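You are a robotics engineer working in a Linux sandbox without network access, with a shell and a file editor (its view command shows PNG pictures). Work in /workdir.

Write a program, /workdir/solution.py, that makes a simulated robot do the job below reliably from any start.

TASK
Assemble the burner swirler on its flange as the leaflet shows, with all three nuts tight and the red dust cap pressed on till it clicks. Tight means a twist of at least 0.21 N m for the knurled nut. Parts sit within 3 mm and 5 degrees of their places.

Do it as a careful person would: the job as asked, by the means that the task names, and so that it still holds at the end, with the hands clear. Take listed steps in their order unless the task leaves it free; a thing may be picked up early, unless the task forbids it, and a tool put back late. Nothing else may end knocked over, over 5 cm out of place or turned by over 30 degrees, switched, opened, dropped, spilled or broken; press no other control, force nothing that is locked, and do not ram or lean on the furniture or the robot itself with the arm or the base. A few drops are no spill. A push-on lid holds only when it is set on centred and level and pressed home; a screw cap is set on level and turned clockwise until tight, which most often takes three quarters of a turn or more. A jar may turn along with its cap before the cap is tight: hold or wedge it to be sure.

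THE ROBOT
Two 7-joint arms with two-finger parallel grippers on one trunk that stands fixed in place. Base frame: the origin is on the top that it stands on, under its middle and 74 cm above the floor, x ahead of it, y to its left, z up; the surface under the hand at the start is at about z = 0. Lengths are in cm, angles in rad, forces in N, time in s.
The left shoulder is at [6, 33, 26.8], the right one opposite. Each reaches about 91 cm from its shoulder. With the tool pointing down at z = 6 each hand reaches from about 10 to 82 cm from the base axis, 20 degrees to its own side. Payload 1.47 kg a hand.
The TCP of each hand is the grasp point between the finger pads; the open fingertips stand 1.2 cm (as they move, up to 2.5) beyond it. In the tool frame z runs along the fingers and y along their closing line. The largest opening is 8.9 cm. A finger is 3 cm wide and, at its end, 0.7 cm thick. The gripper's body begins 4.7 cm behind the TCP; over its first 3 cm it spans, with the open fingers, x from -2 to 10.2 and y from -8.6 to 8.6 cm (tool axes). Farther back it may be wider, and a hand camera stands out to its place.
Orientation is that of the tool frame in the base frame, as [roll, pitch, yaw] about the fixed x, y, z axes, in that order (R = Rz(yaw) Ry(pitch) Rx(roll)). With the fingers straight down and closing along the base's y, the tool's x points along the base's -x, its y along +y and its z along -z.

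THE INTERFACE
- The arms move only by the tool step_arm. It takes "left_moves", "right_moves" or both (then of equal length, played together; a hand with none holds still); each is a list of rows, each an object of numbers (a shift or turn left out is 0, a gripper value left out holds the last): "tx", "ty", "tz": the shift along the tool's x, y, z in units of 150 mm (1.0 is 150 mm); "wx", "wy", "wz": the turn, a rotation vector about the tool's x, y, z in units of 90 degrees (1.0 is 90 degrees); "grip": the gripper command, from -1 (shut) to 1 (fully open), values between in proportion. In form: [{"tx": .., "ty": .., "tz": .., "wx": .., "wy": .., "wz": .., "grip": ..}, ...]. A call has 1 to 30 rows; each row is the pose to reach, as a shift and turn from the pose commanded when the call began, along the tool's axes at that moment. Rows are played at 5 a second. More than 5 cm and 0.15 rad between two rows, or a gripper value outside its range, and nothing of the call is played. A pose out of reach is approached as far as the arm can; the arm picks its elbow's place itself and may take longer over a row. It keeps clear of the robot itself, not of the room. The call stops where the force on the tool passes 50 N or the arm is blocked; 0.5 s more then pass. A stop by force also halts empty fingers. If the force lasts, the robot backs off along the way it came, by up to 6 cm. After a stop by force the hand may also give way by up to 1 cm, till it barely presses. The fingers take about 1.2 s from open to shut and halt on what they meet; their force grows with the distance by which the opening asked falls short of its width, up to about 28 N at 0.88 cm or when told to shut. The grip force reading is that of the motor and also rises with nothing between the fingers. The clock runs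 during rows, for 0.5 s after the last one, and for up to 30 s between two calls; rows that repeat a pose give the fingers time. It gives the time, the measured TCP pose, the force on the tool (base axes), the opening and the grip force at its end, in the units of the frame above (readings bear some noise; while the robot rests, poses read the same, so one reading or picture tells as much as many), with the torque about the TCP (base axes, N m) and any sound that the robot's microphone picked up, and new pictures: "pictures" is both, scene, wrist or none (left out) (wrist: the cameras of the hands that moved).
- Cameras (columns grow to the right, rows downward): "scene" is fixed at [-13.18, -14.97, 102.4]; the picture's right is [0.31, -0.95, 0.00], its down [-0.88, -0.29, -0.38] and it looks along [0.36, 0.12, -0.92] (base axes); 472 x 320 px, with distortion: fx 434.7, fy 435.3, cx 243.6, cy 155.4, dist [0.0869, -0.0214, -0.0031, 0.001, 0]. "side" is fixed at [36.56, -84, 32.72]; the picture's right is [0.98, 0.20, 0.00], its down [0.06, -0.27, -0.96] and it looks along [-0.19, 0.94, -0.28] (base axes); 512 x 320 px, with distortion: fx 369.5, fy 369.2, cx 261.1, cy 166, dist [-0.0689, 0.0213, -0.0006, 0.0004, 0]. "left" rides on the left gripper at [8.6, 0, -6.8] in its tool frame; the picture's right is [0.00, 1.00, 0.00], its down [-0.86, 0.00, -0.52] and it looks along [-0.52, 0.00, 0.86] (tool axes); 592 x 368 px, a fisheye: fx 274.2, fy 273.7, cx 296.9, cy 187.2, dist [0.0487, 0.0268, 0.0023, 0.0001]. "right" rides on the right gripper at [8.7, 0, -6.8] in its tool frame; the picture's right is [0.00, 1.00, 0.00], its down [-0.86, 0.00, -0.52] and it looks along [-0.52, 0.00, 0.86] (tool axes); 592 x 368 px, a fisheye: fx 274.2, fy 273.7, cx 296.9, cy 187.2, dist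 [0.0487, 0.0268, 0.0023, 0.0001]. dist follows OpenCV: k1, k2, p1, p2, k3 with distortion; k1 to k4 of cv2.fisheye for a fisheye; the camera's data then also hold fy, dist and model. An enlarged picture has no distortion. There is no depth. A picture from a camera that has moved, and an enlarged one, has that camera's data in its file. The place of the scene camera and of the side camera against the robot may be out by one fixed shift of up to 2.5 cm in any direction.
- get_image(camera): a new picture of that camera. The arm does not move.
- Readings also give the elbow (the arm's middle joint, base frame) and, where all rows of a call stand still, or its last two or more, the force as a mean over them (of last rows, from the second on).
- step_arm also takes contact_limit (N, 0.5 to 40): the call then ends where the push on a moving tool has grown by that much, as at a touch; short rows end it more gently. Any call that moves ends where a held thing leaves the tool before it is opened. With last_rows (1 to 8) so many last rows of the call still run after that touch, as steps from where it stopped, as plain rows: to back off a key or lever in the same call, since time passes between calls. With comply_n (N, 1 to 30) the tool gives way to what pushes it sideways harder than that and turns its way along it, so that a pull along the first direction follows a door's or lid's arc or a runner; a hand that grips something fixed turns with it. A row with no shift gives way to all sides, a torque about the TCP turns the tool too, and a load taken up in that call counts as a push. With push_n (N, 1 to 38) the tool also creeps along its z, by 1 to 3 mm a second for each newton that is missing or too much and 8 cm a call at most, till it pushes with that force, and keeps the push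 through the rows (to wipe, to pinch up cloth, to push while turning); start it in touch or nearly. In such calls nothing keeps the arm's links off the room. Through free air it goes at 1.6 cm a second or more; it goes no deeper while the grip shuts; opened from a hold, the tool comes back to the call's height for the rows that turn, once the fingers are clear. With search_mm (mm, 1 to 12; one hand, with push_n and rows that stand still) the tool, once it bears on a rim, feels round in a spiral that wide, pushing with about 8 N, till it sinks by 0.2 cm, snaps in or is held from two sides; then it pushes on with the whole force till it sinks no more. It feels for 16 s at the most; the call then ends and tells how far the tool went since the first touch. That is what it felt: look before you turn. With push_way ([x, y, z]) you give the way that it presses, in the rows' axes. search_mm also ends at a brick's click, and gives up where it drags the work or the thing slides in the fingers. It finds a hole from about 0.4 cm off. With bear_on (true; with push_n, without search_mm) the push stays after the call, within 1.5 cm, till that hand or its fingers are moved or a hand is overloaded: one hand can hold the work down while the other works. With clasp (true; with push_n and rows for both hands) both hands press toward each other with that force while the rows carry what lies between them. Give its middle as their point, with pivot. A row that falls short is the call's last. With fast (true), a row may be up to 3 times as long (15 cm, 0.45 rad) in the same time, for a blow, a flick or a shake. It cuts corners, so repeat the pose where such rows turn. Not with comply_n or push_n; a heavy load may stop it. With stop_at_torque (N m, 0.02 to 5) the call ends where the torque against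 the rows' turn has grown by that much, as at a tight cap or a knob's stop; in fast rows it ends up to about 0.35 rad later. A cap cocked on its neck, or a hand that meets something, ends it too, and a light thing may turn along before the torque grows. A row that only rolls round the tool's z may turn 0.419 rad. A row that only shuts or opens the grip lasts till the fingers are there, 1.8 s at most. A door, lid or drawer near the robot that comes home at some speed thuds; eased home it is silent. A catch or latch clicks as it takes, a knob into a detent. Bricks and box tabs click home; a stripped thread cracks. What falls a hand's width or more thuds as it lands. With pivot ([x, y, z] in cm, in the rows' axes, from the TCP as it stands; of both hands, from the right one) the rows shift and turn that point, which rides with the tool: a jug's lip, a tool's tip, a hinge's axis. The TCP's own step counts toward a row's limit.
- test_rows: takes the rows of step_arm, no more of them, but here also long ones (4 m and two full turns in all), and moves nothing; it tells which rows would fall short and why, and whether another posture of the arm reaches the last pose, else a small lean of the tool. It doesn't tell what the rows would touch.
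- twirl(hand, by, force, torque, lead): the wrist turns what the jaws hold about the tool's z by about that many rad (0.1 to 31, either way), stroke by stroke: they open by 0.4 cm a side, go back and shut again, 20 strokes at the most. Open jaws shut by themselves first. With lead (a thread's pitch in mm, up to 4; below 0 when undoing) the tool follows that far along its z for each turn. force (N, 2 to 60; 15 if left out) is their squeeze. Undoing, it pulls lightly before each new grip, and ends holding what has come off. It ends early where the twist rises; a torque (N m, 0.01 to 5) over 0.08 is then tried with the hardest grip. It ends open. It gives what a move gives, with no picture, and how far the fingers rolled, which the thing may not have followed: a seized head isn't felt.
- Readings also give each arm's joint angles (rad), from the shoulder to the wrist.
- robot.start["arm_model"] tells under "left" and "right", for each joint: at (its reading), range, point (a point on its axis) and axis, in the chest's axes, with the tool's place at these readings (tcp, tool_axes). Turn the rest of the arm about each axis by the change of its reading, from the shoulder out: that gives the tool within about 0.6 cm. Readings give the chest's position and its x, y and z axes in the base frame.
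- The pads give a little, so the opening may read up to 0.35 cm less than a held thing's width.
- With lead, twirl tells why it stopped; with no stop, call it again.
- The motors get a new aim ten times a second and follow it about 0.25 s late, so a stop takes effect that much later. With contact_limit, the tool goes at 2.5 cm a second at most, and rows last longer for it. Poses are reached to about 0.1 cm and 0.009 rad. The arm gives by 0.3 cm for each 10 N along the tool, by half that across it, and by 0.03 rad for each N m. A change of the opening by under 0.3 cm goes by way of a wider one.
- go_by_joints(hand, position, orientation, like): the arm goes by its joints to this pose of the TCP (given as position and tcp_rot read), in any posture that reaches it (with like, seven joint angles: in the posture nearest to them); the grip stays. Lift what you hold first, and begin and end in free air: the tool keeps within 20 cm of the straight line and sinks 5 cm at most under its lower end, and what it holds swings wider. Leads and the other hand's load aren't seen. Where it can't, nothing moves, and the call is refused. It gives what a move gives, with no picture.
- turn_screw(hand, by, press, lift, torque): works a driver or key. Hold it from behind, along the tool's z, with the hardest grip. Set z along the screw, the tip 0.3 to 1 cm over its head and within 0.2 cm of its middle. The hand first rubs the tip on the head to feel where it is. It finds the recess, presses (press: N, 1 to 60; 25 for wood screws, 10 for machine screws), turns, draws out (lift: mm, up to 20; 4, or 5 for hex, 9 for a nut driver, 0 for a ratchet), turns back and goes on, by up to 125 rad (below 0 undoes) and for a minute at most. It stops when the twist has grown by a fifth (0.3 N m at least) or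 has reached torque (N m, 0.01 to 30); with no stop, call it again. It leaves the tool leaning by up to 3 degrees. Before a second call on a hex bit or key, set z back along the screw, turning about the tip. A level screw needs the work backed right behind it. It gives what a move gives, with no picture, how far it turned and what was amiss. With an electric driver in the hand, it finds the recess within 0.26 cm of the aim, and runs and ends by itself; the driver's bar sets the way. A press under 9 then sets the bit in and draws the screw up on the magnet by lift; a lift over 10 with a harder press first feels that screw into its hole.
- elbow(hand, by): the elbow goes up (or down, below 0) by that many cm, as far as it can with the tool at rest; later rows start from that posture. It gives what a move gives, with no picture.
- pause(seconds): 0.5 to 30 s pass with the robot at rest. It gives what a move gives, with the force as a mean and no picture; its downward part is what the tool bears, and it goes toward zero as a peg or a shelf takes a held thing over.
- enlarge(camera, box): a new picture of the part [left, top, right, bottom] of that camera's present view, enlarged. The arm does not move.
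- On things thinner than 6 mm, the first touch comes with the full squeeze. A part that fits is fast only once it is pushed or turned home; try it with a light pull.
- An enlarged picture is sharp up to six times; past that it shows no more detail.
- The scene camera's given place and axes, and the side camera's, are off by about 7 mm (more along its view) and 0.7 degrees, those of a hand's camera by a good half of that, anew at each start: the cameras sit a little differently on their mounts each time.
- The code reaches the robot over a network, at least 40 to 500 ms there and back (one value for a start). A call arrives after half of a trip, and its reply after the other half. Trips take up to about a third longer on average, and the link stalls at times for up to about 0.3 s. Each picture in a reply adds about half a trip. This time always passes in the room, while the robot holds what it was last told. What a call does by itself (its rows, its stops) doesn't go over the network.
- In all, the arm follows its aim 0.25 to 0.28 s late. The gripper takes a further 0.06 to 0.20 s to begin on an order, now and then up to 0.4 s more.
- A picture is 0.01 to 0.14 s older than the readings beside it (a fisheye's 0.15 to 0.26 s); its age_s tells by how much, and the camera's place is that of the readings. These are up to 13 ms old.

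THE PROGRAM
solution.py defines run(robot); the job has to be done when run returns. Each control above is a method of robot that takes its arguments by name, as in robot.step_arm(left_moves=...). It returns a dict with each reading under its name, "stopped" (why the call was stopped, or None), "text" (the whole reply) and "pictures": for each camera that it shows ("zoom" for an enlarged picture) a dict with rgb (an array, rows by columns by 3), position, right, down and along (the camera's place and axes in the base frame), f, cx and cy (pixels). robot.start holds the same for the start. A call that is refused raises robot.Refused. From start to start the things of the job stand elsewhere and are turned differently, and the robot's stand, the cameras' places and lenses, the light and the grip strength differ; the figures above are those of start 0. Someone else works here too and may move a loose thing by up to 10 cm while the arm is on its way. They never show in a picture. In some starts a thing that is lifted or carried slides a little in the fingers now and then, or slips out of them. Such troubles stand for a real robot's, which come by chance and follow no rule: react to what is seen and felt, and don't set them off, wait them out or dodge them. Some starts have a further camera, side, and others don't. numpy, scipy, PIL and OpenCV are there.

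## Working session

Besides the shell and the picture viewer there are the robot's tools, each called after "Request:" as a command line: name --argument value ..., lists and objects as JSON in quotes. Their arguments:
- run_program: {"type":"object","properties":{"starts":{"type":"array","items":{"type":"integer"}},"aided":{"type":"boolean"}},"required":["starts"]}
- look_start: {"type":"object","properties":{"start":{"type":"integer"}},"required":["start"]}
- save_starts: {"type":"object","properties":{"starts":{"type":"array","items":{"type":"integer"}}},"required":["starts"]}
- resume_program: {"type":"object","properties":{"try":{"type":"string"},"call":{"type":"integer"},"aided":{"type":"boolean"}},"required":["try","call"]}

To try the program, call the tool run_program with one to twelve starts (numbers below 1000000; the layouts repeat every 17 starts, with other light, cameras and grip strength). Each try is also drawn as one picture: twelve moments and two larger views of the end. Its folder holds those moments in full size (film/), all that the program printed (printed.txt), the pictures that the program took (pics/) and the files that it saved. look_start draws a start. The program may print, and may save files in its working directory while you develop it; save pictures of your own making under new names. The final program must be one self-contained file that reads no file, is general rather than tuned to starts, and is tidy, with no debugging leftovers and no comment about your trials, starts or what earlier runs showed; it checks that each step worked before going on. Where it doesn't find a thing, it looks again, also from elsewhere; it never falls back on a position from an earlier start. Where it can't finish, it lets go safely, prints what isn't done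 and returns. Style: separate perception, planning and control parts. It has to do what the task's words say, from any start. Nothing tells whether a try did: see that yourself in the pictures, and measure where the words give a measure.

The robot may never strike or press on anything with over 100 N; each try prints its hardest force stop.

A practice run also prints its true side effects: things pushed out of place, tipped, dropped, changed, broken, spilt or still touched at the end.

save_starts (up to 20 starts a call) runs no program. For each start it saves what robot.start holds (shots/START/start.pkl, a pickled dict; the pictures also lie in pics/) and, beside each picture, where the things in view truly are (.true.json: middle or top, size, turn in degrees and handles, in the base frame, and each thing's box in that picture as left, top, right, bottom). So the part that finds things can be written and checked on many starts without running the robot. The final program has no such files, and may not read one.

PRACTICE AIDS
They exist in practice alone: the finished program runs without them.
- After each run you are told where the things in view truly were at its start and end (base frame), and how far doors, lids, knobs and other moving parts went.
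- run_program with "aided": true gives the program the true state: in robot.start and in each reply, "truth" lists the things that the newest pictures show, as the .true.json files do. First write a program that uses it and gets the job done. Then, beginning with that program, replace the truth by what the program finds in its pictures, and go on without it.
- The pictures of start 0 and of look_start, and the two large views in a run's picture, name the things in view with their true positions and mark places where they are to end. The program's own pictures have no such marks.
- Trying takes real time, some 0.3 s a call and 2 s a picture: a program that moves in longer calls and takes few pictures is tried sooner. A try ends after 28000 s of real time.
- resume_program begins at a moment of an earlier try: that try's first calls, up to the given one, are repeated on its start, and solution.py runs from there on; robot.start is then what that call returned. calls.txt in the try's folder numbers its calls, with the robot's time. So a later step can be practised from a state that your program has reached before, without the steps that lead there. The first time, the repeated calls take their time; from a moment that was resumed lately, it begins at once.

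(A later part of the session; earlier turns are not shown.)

Request:
run_program --starts '[84,85,86,87,88,89,90,91,92,93,94,95]' --aided true

```text
start 84: the program ran to its end; ended at 1541 s after 805 calls; force stops 0; side effects: none; picture: runs/035_start84/film.png
truly, at the start (base frame, cm): burner flange middle [25.3, 10.5, 3.5], turned -129.0 degrees; swirl vane middle [48.2, 30.5, 3.2], turned -45.0 degrees; swirl vane middle [45.7, 28.0, 3.2], turned -45.0 degrees; swirl vane middle [43.1, 25.5, 3.2], turned -45.0 degrees; swirl vane middle [40.6, 22.9, 3.2], turned -45.0 degrees; swirl vane middle [38.0, 20.4, 3.2], turned -45.0 degrees; swirl vane middle [43.1, 33.1, 3.2], turned -45.0 degrees; swirl vane middle [40.6, 30.5, 3.2], turned -45.0 degrees; swirl vane middle [38.0, 28.0, 3.2], turned -45.0 degrees; swirl vane middle [35.5, 25.5, 3.2], turned -45.0 degrees; hub cone middle [44.6, 13.4, 1.6], turned -75.0 degrees; fuel nozzle middle [23.0, 29.6, 1.6], turned -157.0 degrees; outlet cover middle [14.4, -15.3, 2.0], turned -23.0 degrees; copper seal ring middle [51.4, 51.8, 0.5], turned -130.0 degrees; knurled nut middle [-8.3, 3.1, 0.8], turned -93.0 degrees; knurled nut middle [-5.3, -14.9, 0.8], turned 5.0 degrees
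truly, at the end (base frame, cm): burner flange middle [25.4, 10.5, 3.5], turned -129.0 degrees; swirl vane middle [30.4, 11.5, 3.0], turned -128.0 degrees; swirl vane middle [30.0, 8.0, 3.0], turned 13.0 degrees; swirl vane middle [27.3, 5.7, 3.0], turned -27.0 degrees; swirl vane middle [21.0, 7.8, 3.0], turned -107.0 degrees; swirl vane middle [25.2, 15.7, 3.0], turned 132.0 degrees; swirl vane middle [23.8, 5.5, 3.0], turned -68.0 degrees; swirl vane middle [28.6, 14.6, 3.0], turned -88.0 degrees; swirl vane middle [21.8, 14.4, 3.0], turned -7.0 degrees; swirl vane middle [20.2, 11.3, 3.0], turned -149.0 degrees; hub cone middle [25.4, 10.5, 2.6], turned -84.0 degrees; fuel nozzle middle [25.4, 10.5, 4.6], turned -121.0 degrees; outlet cover middle [25.5, 11.6, 6.9], turned -9.0 degrees; copper seal ring middle [51.4, 51.8, 0.5], turned -130.0 degrees; knurled nut middle [-8.3, 3.1, 0.8], turned -93.0 degrees; knurled nut middle [-5.3, -14.9, 0.8], turned 5.0 degrees
Trying again: the vane does not sit in its place.
DROP vane 1 lift 386
DROP vane 6 over 653
DROP vane 8 over 874
DROP cover 0 over 1360
CRASH error("OpenCV(4.12.0) /io/opencv/modules/imgproc/src/imgwarp.cpp:1703: error: (-215:Assertion failed ['settle_pose', 'align', 'edges', 'sample']
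calls 805 real 2943

start 85: the program ran to its end; ended at 6088 s after 2725 calls; force stops 0; side effects: none; picture: runs/035_start85/film.png
truly, at the start (base frame, cm): burner flange middle [18.9, 6.2, 3.5], turned 82.0 degrees; swirl vane middle [22.5, 35.7, 3.2], turned 0.0 degrees; swirl vane middle [22.5, 32.1, 3.2], turned 0.0 degrees; swirl vane middle [22.5, 28.5, 3.2], turned 0.0 degrees; swirl vane middle [22.5, 24.9, 3.2], turned 0.0 degrees; swirl vane middle [22.5, 21.3, 3.2], turned 0.0 degrees; swirl vane middle [17.1, 33.9, 3.2], turned 0.0 degrees; swirl vane middle [17.1, 30.3, 3.2], turned 0.0 degrees; swirl vane middle [17.1, 26.7, 3.2], turned 0.0 degrees; swirl vane middle [17.1, 23.1, 3.2], turned 0.0 degrees; hub cone middle [30.0, 27.7, 1.6], turned -17.0 degrees; fuel nozzle middle [15.9, 49.0, 1.6], turned -150.0 degrees; outlet cover middle [23.0, -16.9, 2.0], turned -88.0 degrees; copper seal ring middle [1.7, 23.7, 0.5], turned -18.0 degrees; knurled nut middle [1.6, -18.8, 0.8], turned 71.0 degrees; knurled nut middle [15.0, -31.4, 0.8], turned 96.0 degrees
truly, at the end (base frame, cm): burner flange middle [19.0, 6.2, 3.5], turned 82.0 degrees; swirl vane middle [23.9, 4.7, 3.0], turned 24.0 degrees; swirl vane middle [18.4, 1.0, 3.0], turned -56.0 degrees; swirl vane middle [46.2, -44.2, 2.0], turned -60.0 degrees; swirl vane middle [46.2, 33.8, 2.0], turned 31.0 degrees; swirl vane middle [21.8, 1.9, 3.0], turned -17.0 degrees; swirl vane middle [25.1, 51.7, 2.0], turned 90.0 degrees; swirl vane middle [14.8, 9.3, 3.0], turned -176.0 degrees; swirl vane middle [23.8, 8.3, 3.0], turned 64.0 degrees; swirl vane middle [15.2, 2.7, 3.0], turned 84.0 degrees; hub cone middle [19.0, 6.2, 2.6], turned -47.0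 degrees; fuel nozzle middle [17.9, 8.8, 2.0], turned -68.0 degrees; outlet cover middle [23.0, -16.9, 2.0], turned -88.0 degrees; copper seal ring middle [1.7, 23.7, 0.5], turned -18.0 degrees; knurled nut middle [1.6, -18.8, 0.8], turned 71.0 degrees; knurled nut middle [15.0, -31.4, 0.8], turned 96.0 degrees
DROP vane 0 lift 229
DROP vane 6 over 1032
DROP vane 8 over 1288
DROP nozzle 0 over 1751
Not done: the vanes do not stay in their slots. Still to be fitted: vane, nozzle, cover, nut, copper ring, dust cap.
calls 2719 real 8276

start 86: the program ran to its end; ended at 3666 s after 1732 calls; force stops 0; side effects: none; picture: runs/035_start86/film.png
truly, at the start (base frame, cm): burner flange middle [36.1, 14.5, 3.5], turned -133.0 degrees; swirl vane middle [61.5, 38.1, 3.2], turned -36.0 degrees; swirl vane middle [59.4, 35.2, 3.2], turned -36.0 degrees; swirl vane middle [57.3, 32.3, 3.2], turned -36.0 degrees; swirl vane middle [55.1, 29.4, 3.2], turned -36.0 degrees; swirl vane middle [53.0, 26.5, 3.2], turned -36.0 degrees; swirl vane middle [56.1, 39.8, 3.2], turned -36.0 degrees; swirl vane middle [54.0, 36.9, 3.2], turned -36.0 degrees; swirl vane middle [51.8, 34.0, 3.2], turned -36.0 degrees; swirl vane middle [49.7, 31.1, 3.2], turned -36.0 degrees; hub cone middle [49.0, 48.4, 1.6], turned 81.0 degrees; fuel nozzle middle [43.2, 25.9, 1.6], turned -67.0 degrees; outlet cover middle [22.4, -1.3, 2.0], turned 138.0 degrees; copper seal ring middle [67.9, 55.8, 0.5], turned 32.0 degrees; knurled nut middle [5.7, -9.9, 0.8], turned 157.0 degrees; knurled nut middle [17.0, 22.4, 0.8], turned -113.0 degrees
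truly, at the end (base frame, cm): burner flange middle [36.0, 14.5, 3.5], turned -134.0 degrees; swirl vane middle [31.0, 15.7, 3.0], turned -152.0 degrees; swirl vane middle [40.4, 11.7, 3.0], turned 8.0 degrees; swirl vane middle [34.0, 9.8, 3.0], turned -73.0 degrees; swirl vane middle [32.8, 18.7, 3.0], turned 168.0 degrees; swirl vane middle [37.6, 9.6, 3.0], turned -34.0 degrees; swirl vane middle [31.4, 12.1, 3.0], turned -113.0 degrees; swirl vane middle [39.5, 18.4, 3.0], turned -93.0 degrees; swirl vane middle [41.2, 15.2, 3.0], turned -133.0 degrees; swirl vane middle [36.2, 19.8, 3.0], turned -53.0 degrees; hub cone middle [36.0, 14.6, 2.6], turned 86.0 degrees; fuel nozzle middle [36.0, 14.6, 4.6], turned -58.0 degrees; outlet cover middle [35.0, 14.2, 6.9], turned 106.0 degrees; copper seal ring middle [36.1, 14.5, 5.9], turned -62.0 degrees; knurled nut middle [37.9, 22.3, 7.2], turned -92.0 degrees; knurled nut middle [41.8, 9.0, 7.2], turned -157.0 degrees
DROP vane 2 lift 332
DROP vane 5 over 593
DROP vane 9 over 910
DROP hub cone 0 over 1920
Trying again: the vane does not sit in its place.
Trying again: the vane does not sit in its place.
DROP cover 0 lift 2728
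DROP copper ring 0 over 3118
Trying again: the copper ring is not where it was.
DROP dust cap 0 over 3401
calls 1732 real 4976

start 87: the program ran to its end; ended at 3203 s after 1674 calls; force stops 0; side effects: none; picture: runs/035_start87/film.png
truly, at the start (base frame, cm): burner flange middle [31.0, 19.7, 3.5], turned 177.0 degrees; swirl vane middle [25.8, 49.0, 3.2], turned 17.0 degrees; swirl vane middle [26.8, 45.5, 3.2], turned 17.0 degrees; swirl vane middle [27.9, 42.1, 3.2], turned 17.0 degrees; swirl vane middle [28.9, 38.6, 3.2], turned 17.0 degrees; swirl vane middle [30.0, 35.2, 3.2], turned 17.0 degrees; swirl vane middle [21.1, 45.7, 3.2], turned 17.0 degrees; swirl vane middle [22.2, 42.2, 3.2], turned 17.0 degrees; swirl vane middle [23.2, 38.8, 3.2], turned 17.0 degrees; swirl vane middle [24.3, 35.4, 3.2], turned 17.0 degrees; hub cone middle [4.7, 45.3, 1.6], turned 145.0 degrees; fuel nozzle middle [20.6, 77.4, 1.6], turned 156.0 degrees; outlet cover middle [22.5, -1.5, 2.0], turned -12.0 degrees; copper seal ring middle [31.0, 62.3, 0.5], turned -150.0 degrees; knurled nut middle [9.8, 24.9, 0.8], turned -155.0 degrees; knurled nut middle [41.3, 4.3, 0.8], turned 57.0 degrees
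truly, at the end (base frame, cm): burner flange middle [31.0, 19.7, 3.5], turned 177.0 degrees; swirl vane middle [28.6, 24.3, 3.0], turned -22.0 degrees; swirl vane middle [26.2, 21.7, 3.0], turned 19.0 degrees; swirl vane middle [28.3, 15.3, 3.0], turned -82.0 degrees; swirl vane middle [31.8, 14.6, 3.0], turned 138.0 degrees; swirl vane middle [26.1, 18.1, 3.0], turned 58.0 degrees; swirl vane middle [36.2, 19.6, 3.0], turned 37.0 degrees; swirl vane middle [35.1, 22.9, 3.0], turned -101.0 degrees; swirl vane middle [32.1, 24.8, 3.0], turned -62.0 degrees; swirl vane middle [34.9, 16.3, 3.0], turned 0.0 degrees; fuel nozzle middle [31.0, 19.7, 4.6], turned 168.0 degrees; outlet cover middle [30.2, 20.4, 6.9], turned 57.0 degrees; copper seal ring middle [31.1, 19.8, 5.9], turned -119.0 degrees; knurled nut middle [30.7, 11.7, 7.2], turned -130.0 degrees; knurled nut middle [38.1, 23.4, 7.2], turned 106.0 degrees; knurled nut middle [24.3, 24.0, 7.2], turned 136.0 degrees
DROP vane 2 lift 312
DROP vane 5 over 1017
DROP vane 8 over 1287
DROP hub cone 0 over 1606
Trying again: the vane does not sit in its place.
DROP copper ring 0 over 2749
Trying again: the dust cap is not where it was.
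DROP dust cap 0 over 3021
calls 1674 real 4778

start 88: the program ran to its end; ended at 2817 s after 1366 calls; force stops 0; side effects: none; picture: runs/035_start88/film.png
truly, at the start (base frame, cm): burner flange middle [30.4, 15.8, 3.5], turned -82.0 degrees; swirl vane middle [30.1, 46.2, 3.2], turned 32.0 degrees; swirl vane middle [32.0, 43.2, 3.2], turned 32.0 degrees; swirl vane middle [33.9, 40.1, 3.2], turned 32.0 degrees; swirl vane middle [35.8, 37.1, 3.2], turned 32.0 degrees; swirl vane middle [37.7, 34.0, 3.2], turned 32.0 degrees; swirl vane middle [26.4, 41.8, 3.2], turned 32.0 degrees; swirl vane middle [28.3, 38.8, 3.2], turned 32.0 degrees; swirl vane middle [30.3, 35.7, 3.2], turned 32.0 degrees; swirl vane middle [32.2, 32.7, 3.2], turned 32.0 degrees; hub cone middle [37.3, 59.5, 1.6], turned -9.0 degrees; fuel nozzle middle [16.7, 28.9, 1.6], turned -170.0 degrees; outlet cover middle [43.5, -9.9, 2.0], turned 178.0 degrees; copper seal ring middle [14.1, 47.5, 0.5], turned 52.0 degrees; knurled nut middle [31.4, 1.5, 0.8], turned -165.0 degrees; knurled nut middle [50.0, -31.8, 0.8], turned -119.0 degrees
truly, at the end (base frame, cm): burner flange middle [30.4, 15.8, 3.5], turned -83.0 degrees; swirl vane middle [32.9, 11.3, 3.0], turned 158.0 degrees; swirl vane middle [25.3, 16.0, 3.0], turned -142.0 degrees; swirl vane middle [26.3, 12.5, 3.0], turned 78.0 degrees; swirl vane middle [26.6, 19.3, 3.0], turned -1.0 degrees; swirl vane middle [29.7, 21.0, 3.0], turned -41.0 degrees; swirl vane middle [33.2, 20.2, 3.0], turned 98.0 degrees; swirl vane middle [35.4, 17.5, 3.0], turned 58.0 degrees; swirl vane middle [29.4, 10.7, 3.0], turned -61.0 degrees; swirl vane middle [35.2, 13.9, 3.0], turned 19.0 degrees; hub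 cone middle [30.4, 15.8, 2.6], turned 29.0 degrees; fuel nozzle middle [30.5, 15.8, 4.6], turned -154.0 degrees; outlet cover middle [30.0, 14.8, 6.9], turned 157.0 degrees; copper seal ring middle [30.4, 15.8, 5.9], turned -1.0 degrees; knurled nut middle [38.4, 16.8, 7.2], turned 180.0 degrees; knurled nut middle [27.4, 8.4, 7.2], turned -75.0 degrees
DROP vane 2 lift 321
DROP vane 6 over 822
DROP vane 10 over 1557
Trying again: the vane is not where it was.
DROP nut 2 over 2521
calls 1366 real 4420

start 89: the program ran to its end; ended at 1478 s after 814 calls; force stops 0; side effects: none; picture: runs/035_start89/film.png
truly, at the start (base frame, cm): burner flange middle [27.1, 17.9, 3.5], turned -115.0 degrees; swirl vane middle [25.3, 49.2, 3.2], turned 6.0 degrees; swirl vane middle [25.7, 45.6, 3.2], turned 6.0 degrees; swirl vane middle [26.0, 42.0, 3.2], turned 6.0 degrees; swirl vane middle [26.4, 38.4, 3.2], turned 6.0 degrees; swirl vane middle [26.7, 34.9, 3.2], turned 6.0 degrees; swirl vane middle [20.1, 46.9, 3.2], turned 6.0 degrees; swirl vane middle [20.5, 43.3, 3.2], turned 6.0 degrees; swirl vane middle [20.8, 39.7, 3.2], turned 6.0 degrees; swirl vane middle [21.2, 36.1, 3.2], turned 6.0 degrees; hub cone middle [34.4, 34.0, 1.6], turned 179.0 degrees; fuel nozzle middle [19.1, 62.3, 1.6], turned 14.0 degrees; outlet cover middle [12.8, -15.1, 2.0], turned 178.0 degrees; copper seal ring middle [10.9, 58.4, 0.5], turned 14.0 degrees; knurled nut middle [20.9, -2.2, 0.8], turned -166.0 degrees; knurled nut middle [41.0, -19.3, 0.8], turned -33.0 degrees
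truly, at the end (base frame, cm): burner flange middle [27.1, 17.9, 3.5], turned -115.0 degrees; swirl vane middle [21.9, 17.4, 3.0], turned 46.0 degrees; swirl vane middle [23.5, 14.2, 3.0], turned -94.0 degrees; swirl vane middle [26.7, 12.8, 3.0], turned -55.0 degrees; swirl vane middle [30.2, 13.7, 3.0], turned -14.0 degrees; swirl vane middle [32.2, 16.7, 3.0], turned -153.0 degrees; swirl vane middle [31.8, 20.2, 3.0], turned -114.0 degrees; swirl vane middle [29.3, 22.7, 3.0], turned -75.0 degrees; swirl vane middle [25.7, 22.9, 3.0], turned -35.0 degrees; swirl vane middle [22.9, 20.9, 3.0], turned -175.0 degrees; hub cone middle [27.2, 18.0, 2.6], turned 125.0 degrees; fuel nozzle middle [27.2, 17.9, 4.6], turned 4.0 degrees; outlet cover middle [28.2, 17.5, 6.9], turned -115.0 degrees; copper seal ring middle [10.9, 58.4, 0.5], turned 14.0 degrees; knurled nut middle [20.9, -2.2, 0.8], turned -166.0 degrees; knurled nut middle [41.0, -19.3, 0.8], turned -33.0 degrees
DROP vane 0 lift 221
DROP vane 5 over 528
DROP vane 10 over 839
DROP cover 0 over 1369
CRASH error("OpenCV(4.12.0) /io/opencv/modules/imgproc/src/imgwarp.cpp:1703: error: (-215:Assertion failed ['settle_pose', 'align', 'edges', 'sample']
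calls 814 real 2729

start 90: the program ran to its end; ended at 12095 s after 5122 calls; force stops 0; side effects: none; picture: runs/035_start90/film.png
truly, at the start (base frame, cm): burner flange middle [31.2, 15.1, 3.5], turned 88.0 degrees; swirl vane middle [21.8, 49.0, 3.2], turned 25.0 degrees; swirl vane middle [23.3, 45.8, 3.2], turned 25.0 degrees; swirl vane middle [24.8, 42.5, 3.2], turned 25.0 degrees; swirl vane middle [26.3, 39.2, 3.2], turned 25.0 degrees; swirl vane middle [27.9, 36.0, 3.2], turned 25.0 degrees; swirl vane middle [17.7, 45.1, 3.2], turned 25.0 degrees; swirl vane middle [19.2, 41.9, 3.2], turned 25.0 degrees; swirl vane middle [20.7, 38.6, 3.2], turned 25.0 degrees; swirl vane middle [22.2, 35.3, 3.2], turned 25.0 degrees; hub cone middle [23.3, 60.0, 1.6], turned 63.0 degrees; fuel nozzle middle [44.1, 37.7, 1.6], turned -162.0 degrees; outlet cover middle [45.9, -10.0, 2.0], turned 59.0 degrees; copper seal ring middle [44.3, 55.7, 0.5], turned -173.0 degrees; knurled nut middle [21.7, -3.1, 0.8], turned 127.0 degrees; knurled nut middle [30.1, -34.8, 0.8], turned 23.0 degrees
truly, at the end (base frame, cm): burner flange middle [31.2, 15.1, 3.5], turned 88.0 degrees; swirl vane middle [35.8, 17.6, 3.0], turned 68.0 degrees; swirl vane middle [53.7, -9.0, 0.9], turned 127.0 degrees; swirl vane middle [29.5, 20.1, 3.0], turned 148.0 degrees; swirl vane middle [26.7, 17.8, 3.0], turned 9.0 degrees; swirl vane middle [33.1, 20.0, 3.0], turned 109.0 degrees; swirl vane middle [26.1, 14.4, 3.0], turned 49.0 degrees; swirl vane middle [31.1, 9.9, 3.0], turned -51.0 degrees; swirl vane middle [34.5, 11.1, 3.0], turned -12.0 degrees; swirl vane middle [27.8, 11.3, 3.0], turned -90.0 degrees; hub cone middle [23.3, 60.0, 1.6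], turned 63.0 degrees; fuel nozzle middle [44.1, 37.7, 1.6], turned -162.0 degrees; outlet cover middle [45.9, -10.0, 2.0], turned 59.0 degrees; copper seal ring middle [44.3, 55.7, 0.5], turned -173.0 degrees; knurled nut middle [21.7, -3.1, 0.8], turned 127.0 degrees; knurled nut middle [30.1, -34.8, 0.8], turned 23.0 degrees
DROP vane 2 lift 340
Trying again: the vane was not found.
DROP vane 5 over 1464
DROP vane 9 over 1744
Trying again: the vane was not found.
Trying again: the vane was not found.
Trying again: the vane was not found.
Trying again: the vane was not found.
Trying again: the vane was not found.
Trying again: the vane was not found.
Trying again: the vane was not found.
Trying again: the vane was not found.
Trying again: the vane was not found.
Trying again: the vane is not where it was.
Trying again: the vane was not found.
Trying again: the vane was not found.
Trying again: the vane was not found.
Trying again: the vane was not found.
Trying again: the vane was not found.
Trying again: the vane is not where it was.
Trying again: the vane was not found.
Not done: a vane could not be fitted (the vane is gone from the fingers or its place). Still to be fitted: vane, hub cone, nozzle, cover, nut, copper ring, dust cap.
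calls 5122 real 13245

start 91: the program ran to its end; ended at 5372 s after 2447 calls; force stops 0; side effects: none; picture: runs/035_start91/film.png
truly, at the start (base frame, cm): burner flange middle [36.8, 17.0, 3.5], turned -136.0 degrees; swirl vane middle [55.1, 40.4, 3.2], turned -53.0 degrees; swirl vane middle [52.3, 38.2, 3.2], turned -53.0 degrees; swirl vane middle [49.4, 36.0, 3.2], turned -53.0 degrees; swirl vane middle [46.5, 33.8, 3.2], turned -53.0 degrees; swirl vane middle [43.7, 31.6, 3.2], turned -53.0 degrees; swirl vane middle [50.4, 43.6, 3.2], turned -53.0 degrees; swirl vane middle [47.5, 41.4, 3.2], turned -53.0 degrees; swirl vane middle [44.7, 39.2, 3.2], turned -53.0 degrees; swirl vane middle [41.8, 37.0, 3.2], turned -53.0 degrees; hub cone middle [71.2, 30.3, 1.6], turned -66.0 degrees; fuel nozzle middle [54.0, 53.7, 1.6], turned -18.0 degrees; outlet cover middle [23.0, -3.3, 2.0], turned 132.0 degrees; copper seal ring middle [57.4, 31.1, 0.5], turned 57.0 degrees; knurled nut middle [-7.3, -4.0, 0.8], turned -77.0 degrees; knurled nut middle [17.0, -26.2, 0.8], turned 110.0 degrees
truly, at the end (base frame, cm): burner flange middle [36.8, 17.0, 3.5], turned -136.0 degrees; swirl vane middle [67.2, 48.7, 2.0], turned 60.0 degrees; swirl vane middle [37.2, 22.2, 3.0], turned -56.0 degrees; swirl vane middle [37.6, 61.5, 2.0], turned -90.0 degrees; swirl vane middle [41.0, 14.0, 3.0], turned -176.0 degrees; swirl vane middle [52.4, 63.6, 2.0], turned 60.0 degrees; swirl vane middle [40.5, 20.6, 3.0], turned -95.0 degrees; swirl vane middle [42.0, 17.4, 3.0], turned -137.0 degrees; swirl vane middle [38.1, 12.0, 3.0], turned -36.0 degrees; swirl vane middle [33.9, 21.3, 3.0], turned -16.0 degrees; hub cone middle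 [36.9, 17.0, 2.6], turned -148.0 degrees; fuel nozzle middle [34.2, 17.0, 2.1], turned -164.0 degrees; outlet cover middle [23.0, -3.3, 2.0], turned 132.0 degrees; copper seal ring middle [57.4, 31.1, 0.5], turned 57.0 degrees; knurled nut middle [-7.3, -4.0, 0.8], turned -77.0 degrees; knurled nut middle [17.0, -26.2, 0.8], turned 110.0 degrees
DROP vane 1 lift 256
DROP vane 5 over 523
DROP vane 10 over 818
DROP nozzle 0 over 1111
Not done: the vanes do not stay in their slots. Still to be fitted: vane, nozzle, cover, nut, copper ring, dust cap.
calls 2447 real 7955

start 92: the program ran to its end; ended at 3004 s after 1231 calls; force stops 0; side effects: none; picture: runs/035_start92/film.png
truly, at the start (base frame, cm): burner flange middle [24.9, 17.0, 3.5], turned -94.0 degrees; swirl vane middle [22.5, 45.7, 3.2], turned 0.0 degrees; swirl vane middle [22.5, 42.1, 3.2], turned 0.0 degrees; swirl vane middle [22.5, 38.5, 3.2], turned 0.0 degrees; swirl vane middle [22.5, 34.9, 3.2], turned 0.0 degrees; swirl vane middle [22.5, 31.3, 3.2], turned 0.0 degrees; swirl vane middle [17.1, 43.9, 3.2], turned 0.0 degrees; swirl vane middle [17.1, 40.3, 3.2], turned 0.0 degrees; swirl vane middle [17.1, 36.7, 3.2], turned 0.0 degrees; swirl vane middle [17.1, 33.1, 3.2], turned 0.0 degrees; hub cone middle [27.0, 55.0, 1.6], turned 29.0 degrees; fuel nozzle middle [29.3, 63.6, 1.6], turned 154.0 degrees; outlet cover middle [22.4, -9.5, 2.0], turned 171.0 degrees; copper seal ring middle [19.4, 53.2, 0.5], turned 22.0 degrees; knurled nut middle [14.9, -26.9, 0.8], turned 1.0 degrees; knurled nut middle [9.4, -19.7, 0.8], turned -82.0 degrees
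truly, at the end (base frame, cm): burner flange middle [24.9, 17.1, 3.5], turned -94.0 degrees; swirl vane middle [20.2, 14.6, 3.0], turned -113.0 degrees; swirl vane middle [22.8, 12.3, 3.0], turned -73.0 degrees; swirl vane middle [30.0, 17.6, 3.0], turned 47.0 degrees; swirl vane middle [29.2, 14.2, 3.0], turned 6.0 degrees; swirl vane middle [26.4, 12.1, 3.0], turned -33.0 degrees; swirl vane middle [28.4, 20.8, 3.0], turned -93.0 degrees; swirl vane middle [25.1, 22.3, 3.0], turned -53.0 degrees; swirl vane middle [19.8, 18.3, 3.0], turned 27.0 degrees; swirl vane middle [21.7, 21.2, 3.0], turned 166.0 degrees; hub cone middle [24.8, 17.1, 2.6], turned 68.0 degrees; fuel nozzle middle [24.8, 17.0, 4.6], turned 9.0 degrees; outlet cover middle [24.3, 16.2, 6.9], turned 146.0 degrees; copper seal ring middle [19.4, 53.2, 0.5], turned 22.0 degrees; knurled nut middle [14.9, -26.9, 0.8], turned 1.0 degrees; knurled nut middle [9.4, -19.7, 0.8], turned -82.0 degrees
DROP vane 0 lift 285
DROP vane 6 over 832
DROP vane 10 over 1379
DROP hub cone 0 over 2324
Trying again: the hub cone is not where it was.
DROP cover 0 over 2811
CRASH error("OpenCV(4.12.0) /io/opencv/modules/imgproc/src/imgwarp.cpp:1703: error: (-215:Assertion failed ['settle_pose', 'align', 'edges', 'sample']
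calls 1230 real 4428

start 93: the program ran to its end; ended at 2572 s after 1400 calls; force stops 0; side effects: none; picture: runs/035_start93/film.png
truly, at the start (base frame, cm): burner flange middle [38.4, 13.5, 3.5], turned -45.0 degrees; swirl vane middle [58.0, 32.4, 3.2], turned -75.0 degrees; swirl vane middle [54.5, 31.5, 3.2], turned -75.0 degrees; swirl vane middle [51.1, 30.6, 3.2], turned -75.0 degrees; swirl vane middle [47.6, 29.7, 3.2], turned -75.0 degrees; swirl vane middle [44.1, 28.7, 3.2], turned -75.0 degrees; swirl vane middle [54.9, 37.2, 3.2], turned -75.0 degrees; swirl vane middle [51.4, 36.3, 3.2], turned -75.0 degrees; swirl vane middle [47.9, 35.3, 3.2], turned -75.0 degrees; swirl vane middle [44.5, 34.4, 3.2], turned -75.0 degrees; hub cone middle [53.7, 60.8, 1.6], turned -127.0 degrees; fuel nozzle middle [33.0, 26.9, 1.6], turned -11.0 degrees; outlet cover middle [23.1, -3.1, 2.0], turned -158.0 degrees; copper seal ring middle [38.6, 49.9, 0.5], turned 149.0 degrees; knurled nut middle [-1.2, 14.7, 0.8], turned -53.0 degrees; knurled nut middle [14.0, 24.7, 0.8], turned 139.0 degrees
truly, at the end (base frame, cm): burner flange middle [38.4, 13.5, 3.5], turned -46.0 degrees; swirl vane middle [37.1, 8.4, 3.0], turned -64.0 degrees; swirl vane middle [33.2, 13.9, 3.0], turned -144.0 degrees; swirl vane middle [43.1, 11.3, 3.0], turned -165.0 degrees; swirl vane middle [34.2, 10.5, 3.0], turned 76.0 degrees; swirl vane middle [37.9, 18.6, 3.0], turned -44.0 degrees; swirl vane middle [43.4, 14.8, 3.0], turned 56.0 degrees; hub cone middle [38.4, 13.5, 2.6], turned -97.0 degrees; fuel nozzle middle [38.5, 13.4, 4.6], turned -72.0 degrees; outlet cover middle [38.7, 12.3, 6.9], turned -165.0 degrees; copper seal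 ring middle [38.4, 13.4, 5.9], turned -112.0 degrees; knurled nut middle [40.4, 5.7, 7.2], turned -124.0 degrees; knurled nut middle [44.1, 19.1, 7.2], turned 139.0 degrees; knurled nut middle [30.7, 15.6, 7.2], turned 174.0 degrees; red dust cap middle [38.4, 13.4, 8.6], turned 21.0 degrees; vane holder middle [50.4, 33.2, 1.0], turned -165.0 degrees
DROP vane 3 lift 319
DROP vane 6 over 580
DROP vane 8 over 1012
DROP cover 0 lift 1836
DROP nut 1 over 2048
DROP copper ring 0 over 2197
DROP dust cap 0 over 2392
calls 1400 real 4155

start 94: the program ran to its end; ended at 2613 s after 1321 calls; force stops 0; side effects: none; picture: runs/035_start94/film.png
truly, at the start (base frame, cm): burner flange middle [30.4, 20.7, 3.5], turned -88.0 degrees; swirl vane middle [38.1, 50.1, 3.2], turned -6.0 degrees; swirl vane middle [37.7, 46.5, 3.2], turned -6.0 degrees; swirl vane middle [37.3, 42.9, 3.2], turned -6.0 degrees; swirl vane middle [36.9, 39.4, 3.2], turned -6.0 degrees; swirl vane middle [36.5, 35.8, 3.2], turned -6.0 degrees; swirl vane middle [32.6, 48.9, 3.2], turned -6.0 degrees; swirl vane middle [32.2, 45.3, 3.2], turned -6.0 degrees; swirl vane middle [31.8, 41.8, 3.2], turned -6.0 degrees; swirl vane middle [31.4, 38.2, 3.2], turned -6.0 degrees; hub cone middle [13.6, 65.7, 1.6], turned -25.0 degrees; fuel nozzle middle [35.6, 59.0, 1.6], turned -65.0 degrees; outlet cover middle [20.5, -1.7, 2.0], turned -160.0 degrees; copper seal ring middle [22.4, 70.1, 0.5], turned -86.0 degrees; knurled nut middle [21.8, -30.2, 0.8], turned 21.0 degrees; knurled nut middle [41.7, 2.3, 0.8], turned 53.0 degrees
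truly, at the end (base frame, cm): burner flange middle [30.4, 20.7, 3.5], turned -88.0 degrees; swirl vane middle [35.1, 18.3, 3.0], turned 13.0 degrees; swirl vane middle [28.9, 15.7, 3.0], turned -68.0 degrees; swirl vane middle [30.1, 25.9, 3.0], turned 134.0 degrees; swirl vane middle [26.8, 24.4, 3.0], turned -7.0 degrees; swirl vane middle [26.1, 17.9, 3.0], turned -107.0 degrees; swirl vane middle [25.3, 21.3, 3.0], turned -146.0 degrees; swirl vane middle [32.4, 15.9, 3.0], turned 153.0 degrees; swirl vane middle [35.4, 21.8, 3.0], turned -128.0 degrees; swirl vane middle [33.6, 24.8, 3.0], turned -87.0 degrees; hub cone middle [30.4, 20.7, 2.6], turned -81.0 degrees; fuel nozzle middle [30.4, 20.7, 4.6], turned -124.0 degrees; outlet cover middle [29.9, 19.7, 6.9], turned 152.0 degrees; copper seal ring middle [30.4, 20.7, 5.9], turned -80.0 degrees; knurled nut middle [26.1, 27.5, 7.2], turned 143.0 degrees; knurled nut middle [38.4, 21.0, 7.2], turned 79.0 degrees
DROP vane 1 lift 290
DROP vane 6 over 782
DROP vane 9 over 1029
Trying again: the vane does not sit in its place.
DROP hub cone 0 over 1502
DROP nozzle 0 over 2026
DROP nut 1 over 2363
Trying again: the copper ring is not where it was.
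DROP copper ring 0 over 2568
CRASH error("OpenCV(4.12.0) /io/opencv/modules/imgproc/src/imgwarp.cpp:1703: error: (-215:Assertion failed ['settle_pose', 'align', 'edges', 'sample']
calls 1320 real 4167

start 95: the program ran to its end; ended at 3333 s after 1691 calls; force stops 0; side effects: none; picture: runs/035_start95/film.png
truly, at the start (base frame, cm): burner flange middle [37.1, 15.8, 3.5], turned 49.0 degrees; swirl vane middle [63.5, 29.5, 3.2], turned -60.0 degrees; swirl vane middle [60.4, 27.7, 3.2], turned -60.0 degrees; swirl vane middle [57.3, 25.9, 3.2], turned -60.0 degrees; swirl vane middle [54.1, 24.1, 3.2], turned -60.0 degrees; swirl vane middle [51.0, 22.3, 3.2], turned -60.0 degrees; swirl vane middle [59.2, 33.3, 3.2], turned -60.0 degrees; swirl vane middle [56.1, 31.5, 3.2], turned -60.0 degrees; swirl vane middle [53.0, 29.7, 3.2], turned -60.0 degrees; swirl vane middle [49.9, 27.9, 3.2], turned -60.0 degrees; hub cone middle [37.0, 41.7, 1.6], turned 51.0 degrees; fuel nozzle middle [68.4, 36.9, 1.6], turned 112.0 degrees; outlet cover middle [20.7, 2.0, 2.0], turned -134.0 degrees; copper seal ring middle [61.9, 48.6, 0.5], turned -126.0 degrees; knurled nut middle [7.6, -15.4, 0.8], turned -36.0 degrees; knurled nut middle [15.3, -14.0, 0.8], turned 84.0 degrees
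truly, at the end (base frame, cm): burner flange middle [37.1, 15.7, 3.5], turned 49.0 degrees; swirl vane middle [40.4, 11.8, 3.0], turned 170.0 degrees; swirl vane middle [37.1, 10.6, 3.0], turned -50.0 degrees; swirl vane middle [42.2, 14.8, 3.0], turned -150.0 degrees; swirl vane middle [32.5, 18.3, 3.0], turned 10.0 degrees; swirl vane middle [33.7, 11.8, 3.0], turned 90.0 degrees; swirl vane middle [41.6, 18.4, 3.0], turned -110.0 degrees; swirl vane middle [38.9, 20.6, 3.0], turned 110.0 degrees; swirl vane middle [32.0, 14.8, 3.0], turned -130.0 degrees; swirl vane middle [35.3, 20.6, 3.0], turned -29.0 degrees; hub cone middle [37.0, 15.7, 2.6], turned -8.0 degrees; fuel nozzle middle [37.0, 15.7, 4.6], turned 157.0 degrees; outlet cover middle [38.2, 16.1, 6.9], turned -71.0 degrees; copper seal ring middle [37.2, 15.8, 5.9], turned 151.0 degrees; knurled nut middle [31.0, 21.0, 7.2], turned 63.0 degrees; knurled nut middle [35.5, 7.9, 7.2], turned 72.0 degrees
DROP vane 0 lift 226
DROP vane 5 over 1271
Trying again: the right arm refuses that posture.
Trying again: the right hand cannot bring the vane to its place.
DROP vane 10 over 1609
DROP nozzle 0 over 2056
calls 1685 real 4896
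```

```bash
cd /workdir; for s in 84 94; do grep -v "^ *[0-9.]* *see" runs/035_start$s/trace.txt | grep -v "wrapped\|\^\^\|r=real" | tail -22 | grep -v "^    " | cut -c1-170; done; echo; awk '$1>1751' runs/035_start85/trace.txt | grep "==\|EXAMINED\|FAILED" | head -22 | cut -c1-170
```

```text
  File "solution.py", line 2496, in fit_one
  File "solution.py", line 2327, in check_vanes
  File "solution.py", line 2309, in check_seated
  File "solution.py", line 2073, in examine
  File "solution.py", line 1153, in locate_anyhow
  File "solution.py", line 1134, in settle_pose
  File "solution.py", line 739, in align
  File "solution.py", line 720, in edges
  File "solution.py", line 678, in sample
cv2.error: OpenCV(4.12.0) /io/opencv/modules/imgproc/src/imgwarp.cpp:1703: error: (-215:Assertion failed) !_map1.empty() in function 'remap'

1541.1 END calls 805 pictures 183 cpu 376 real 2943
  File "solution.py", line 2400, in find_part
  File "solution.py", line 2096, in search
  File "solution.py", line 2073, in examine
  File "solution.py", line 1151, in locate_anyhow
  File "solution.py", line 1151, in <genexpr>
  File "solution.py", line 1134, in settle_pose
  File "solution.py", line 739, in align
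  File "solution.py", line 720, in edges
  File "solution.py", line 678, in sample
cv2.error: OpenCV(4.12.0) /io/opencv/modules/imgproc/src/imgwarp.cpp:1703: error: (-215:Assertion failed) !_map1.empty() in function 'remap'

2612.0 END calls 1320 pictures 310 cpu 556 real 4167

1751.3 FAILED-RAISED the nozzle is gone from the fingers or its place ['__init__', 'put', 'fit_one', 'assemble']
1793.9   EXAMINED nozzle #[209, 210, 211, 212] near [18.   8.9  2. ] q=0.98 at [17.96  8.9   2.05] lean 76 truth [17.9  8.9  2.1] 77
1793.9 == regrasp nozzle NONE
1825.4   EXAMINED vane #[213, 214, 215, 216] near [17.85 11.28  3.  ] q=0.91 at [17.88 11.56  3.  ] lean 9 truth [17.9 11.5  3. ] 9
1825.4 == regrasp nozzle NONE
1825.4 == regrasp vane: left at [17.7  11.33  1.03] lean 9 pitch 18 heading 141 w 0.5 cost 1.4 call 947
1871.8 == set down: left at [25.2 51.8  0. ] lean 0 pitch 17 heading -90 cost 1.6 call 958
1908.0   EXAMINED vane #[220, 221, 222, 223] near [25.2 51.8  2. ] q=0.93 at [25.13 51.78  2.03] lean 1 truth [25.1 51.7  2. ] 0
1908.0 == regrasp nozzle NONE
1947.5   EXAMINED vane #[224, 225, 226, 227] near [14.85  9.38  3.  ] q=0.96 at [14.75  9.36  3.01] lean 1 truth [14.7  9.3  3. ] 0
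1947.5 == regrasp nozzle NONE
1947.5 == regrasp vane: left at [14.75  9.36  1.01] lean 0 pitch 17 heading -177 w 0.5 cost 1.3 call 990
1992.3 == set down: left at [46.2 33.8  0. ] lean 0 pitch 18 heading -150 cost 1.3 call 1001
2033.5   EXAMINED vane #[231, 232, 233, 234] near [46.2 33.8  2. ] q=0.95 at [46.19 33.74  2.07] lean 0 truth [46.2 33.8  2. ] 0
2033.5 == regrasp nozzle NONE
2075.6   EXAMINED vane #[235, 236, 237, 238] near [13.76  5.99  3.  ] q=0.98 at [13.73  5.98  3.02] lean 1 truth [13.7  5.9  3. ] 0
2075.6 == regrasp nozzle NONE
2075.6 == regrasp vane: right at [13.73  5.98  1.02] lean 0 pitch 25 heading -137 w 0.5 cost 1.9 call 1038
2128.3 == set down: right at [ 46.2 -44.2   0. ] lean 0 pitch 25 heading 120 cost 0.9 call 1053
2163.2   EXAMINED vane #[242, 243, 244, 245] near [ 46.2 -44.2   2. ] q=0.94 at [ 46.16 -44.26   1.97] lean 1 truth [ 46.2 -44.2   2. ] 0
2163.2 == regrasp nozzle NONE
2206.0   EXAMINED vane #[246, 247, 248, 249] near [21.38 10.8   3.  ] q=0.93 at [21.26 10.92  3.01] lean 1 truth [21.2 10.9  3. ] 0
```

```bash
cd /workdir; awk '$1>1744' runs/035_start90/trace.txt | grep "==\|EXAMINED\|FAILED\|SEARCH\|FOUND" | head -24 | cut -c1-150; echo ...; awk '$1>1744' runs/035_start90/trace.txt | grep "EXAMINED" | grep "near \[5[2-5]" | head -8 | cut -c1-150; echo; awk '$1>340 && $1<1100' runs/035_start90/trace.txt | grep "==\|EXAMINED\|FAILED\|SEARCH\|FOUND" | head -20 | cut -c1-150
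```

```text
1787.3   EXAMINED vane #[203, 204, 205, 206] near [27.75 11.19  3.  ] q=0.95 at [28.27 11.13  3.43] lean 17 truth [28.3 11.1  3.4] 18
1787.3   FOUND vane [28.27 11.13  3.43]
1787.3 == regrasp vane: right at [27.8  10.77  1.52] lean 17 pitch 3 heading 89 w 0.5 cost 0.9 call 800
1839.1 == set down: right at [ 47.4 -37.    0. ] lean 0 pitch 13 heading -150 cost 1.3 call 812
1880.2   EXAMINED vane #[210, 211, 212, 213] near [ 47.4 -37.    2. ] q=0.95 at [ 47.43 -36.96   2.1 ] lean 0 truth [ 47.4 -37.    2. ] 0
1880.2 == vane: right at [ 47.43 -36.96   0.  ] lean 0 pitch -0 heading -149 cost 2.0 call 832
1951.5 == vane: left at [19.16 41.86  1.2 ] lean 0 pitch -12 heading 25 cost 3.2 call 858
1996.7 == vane: left at [20.67 38.6   1.2 ] lean 0 pitch -12 heading 25 cost 3.2 call 886
2035.7   SEARCH vane [36.24 14.12  3.  ] call 910
2078.1   EXAMINED vane #[233, 234, 235, 236] near [36.24 14.12  3.  ] q=0.73 at [34.5  11.43  3.08] lean 79 truth [34.5 11.1  3. ] 0
2118.3   EXAMINED vane #[237, 238, 239, 240] near [51.3 14.2  2. ] q=0.59 at [53.17 15.69  2.42] lean 69 truth [35.8 17.6  3. ] 0
2158.8   EXAMINED vane #[241, 242, 243, 244] near [50.6 17.7  2. ] q=0.55 at [53.28 15.42  1.84] lean 66 truth [35.8 17.6  3. ] 0
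2200.4   EXAMINED vane #[245, 246, 247, 248] near [50.6 10.7  2. ] q=0.52 at [51.95 13.62  3.09] lean 73 truth [35.8 17.6  3. ] 0
2240.9   EXAMINED vane #[249, 250, 251, 252] near [50.6  6.5  1.2] q=0.57 at [53.18  5.87  1.73] lean 77 truth [53.7 -9.   0.9] 88
2318.8   EXAMINED vane #[261, 262, 263, 264] near [52.  32.4  2. ] q=0.69 at [52.56 33.73  2.93] lean 88 truth [35.8 17.6  3. ] 0
2358.5   EXAMINED vane #[265, 266, 267, 268] near [49.9 21.2  2. ] q=0.44 at [52.57 22.83  3.13] lean 29 truth [35.8 17.6  3. ] 0
2398.2   EXAMINED vane #[269, 270, 271, 272] near [50.6 24.7  2. ] q=0.46 at [53.56 25.29  1.06] lean 84 truth [35.8 17.6  3. ] 0
2435.8   EXAMINED vane #[273, 274, 275, 276] near [50.6 28.9  2. ] q=0.57 at [53.52 26.04  1.52] lean 86 truth [35.8 17.6  3. ] 0
2474.2   EXAMINED vane #[277, 278, 279, 280] near [51.3 35.9  2. ] q=0.73 at [52.66 36.17  3.33] lean 86 truth [35.8 17.6  3. ] 0
2540.9   EXAMINED vane #[286, 287, 288, 289] near [51.3 25.4  0.4] q=0.52 at [53.51 26.02  1.69] lean 80 truth [35.8 17.6  3. ] 0
2579.0   EXAMINED vane #[290, 291, 292, 293] near [53.4  3.7  1.2] q=0.64 at [52.49  5.37  0.51] lean 87 truth [53.7 -9.   0.9] 88
2612.7   EXAMINED vane #[294, 295, 296, 297] near [38.  22.6  0.4] q=0.48 at [38.82 20.75  2.23] lean 34 truth [35.8 17.6  3. ] 0
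2645.1   EXAMINED vane #[298, 299, 300, 301] near [29.6 12.1  1.2] q=0.62 at [28.22 11.43  3.  ] lean 84 truth [27.8 11.3  3. ] 0
2678.4   EXAMINED vane #[302, 303, 304, 305] near [40.1 19.1  0.4] q=0.47 at [38.15 21.83  2.22] lean 42 truth [35.8 17.6  3. ] 0
...
2318.8   EXAMINED vane #[261, 262, 263, 264] near [52.  32.4  2. ] q=0.69 at [52.56 33.73  2.93] lean 88 truth [35.8 17.6  3. ] 0
2579.0   EXAMINED vane #[290, 291, 292, 293] near [53.4  3.7  1.2] q=0.64 at [52.49  5.37  0.51] lean 87 truth [53.7 -9.   0.9] 88
3330.3   EXAMINED vane #[381, 382, 383, 384] near [52.  36.6  2. ] q=0.72 at [52.42 33.95  3.14] lean 77 truth [35.8 17.6  3. ] 0
3403.2   EXAMINED vane #[389, 390, 391, 392] near [55.5  3.7  1.2] q=0.69 at [52.9   4.96  0.22] lean 87 truth [53.7 -9.   0.9] 88
3747.1   EXAMINED vane #[433, 434, 435, 436] near [52.  32.4  2. ] q=0.69 at [52.46 33.73  2.29] lean 86 truth [35.8 17.6  3. ] 0
3970.9   EXAMINED vane #[458, 459, 460, 461] near [53.4  3.7  1.2] q=0.62 at [52.93  4.94  0.54] lean 86 truth [53.7 -9.   0.9] 88
4047.2   EXAMINED vane #[466, 467, 468, 469] near [52.  36.6  2. ] q=0.78 at [52.42 33.91  3.06] lean 75 truth [35.8 17.6  3. ] 0
4381.0   EXAMINED vane #[506, 507, 508, 509] near [52.  32.4  2. ] q=0.69 at [52.53 33.75  2.97] lean 87 truth [35.8 17.6  3. ] 0

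 340.5 FAILED-RAISED the vane is gone from the fingers or its place ['__init__', 'put', 'fit_one', 'assemble']
 341.7   SEARCH vane [21.9  45.1  10.19] call 171
 385.1   EXAMINED vane #[47, 48, 49, 50] near [28.9 48.5  2. ] q=0.92 at [29.01 48.42  2.04] lean 1 truth [24.8 42.5  3.2] 0
 385.1   FOUND vane [29.01 48.42  2.  ]
 385.1 == vane: left at [29.01 48.42  0.  ] lean 0 pitch 0 heading 24 cost 2.0 call 196
 423.0 FAILED-RAISED the vane is gone from the fingers or its place ['__init__', 'check_loads', 'swing', 'follow_route']
 424.4   SEARCH vane [30.06 21.48 14.2 ] call 209
 469.5   EXAMINED vane #[57, 58, 59, 60] near [29.5  20.09  3.  ] q=0.63 at [29.   19.2   1.44] lean 89 truth [33.1 20.   3. ] 0
 509.2   EXAMINED vane #[61, 62, 63, 64] near [35.2 28.9  0.4] q=0.97 at [34.88 30.34  0.17] lean 89 truth [34.9 30.3  0.3] 90
 509.2   FOUND vane [34.88 30.34  0.25]
 509.2 == vane NONE
 509.2 == regrasp vane: right at [33.09 31.23  0.25] lean 90 pitch -35 heading -27 w 3.2 cost 6.5 call 246
 556.1 == set down: right at [ 47.4 -37.    0. ] lean 0 pitch 55 heading -120 cost 1.0 call 262
 561.0 FAILED-RAISED the vane is gone from the fingers or its place ['__init__', 'check_loads', 'swing', 'follow_route']
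 563.6   SEARCH vane [ 48.03 -35.65  10.68] call 266
 609.8   EXAMINED vane #[71, 72, 73, 74] near [ 49.2 -46.    1.2] q=0.36 at [ 46.76 -46.83   2.44] lean 58 truth [ 42.  -38.1   0.3] 90
 643.9   EXAMINED vane #[75, 76, 77, 78] near [ 43.6 -37.6   0.4] q=0.99 at [ 41.98 -38.07   0.21] lean 90 truth [ 42.  -38.1   0.3] 90
 643.9   FOUND vane [ 41.98 -38.07   0.25]
 643.9 == vane NONE
 643.9 == regrasp vane: right at [ 43.67 -37.     0.25] lean 90 pitch 63 heading -148 w 3.2 cost 1.5 call 303
```

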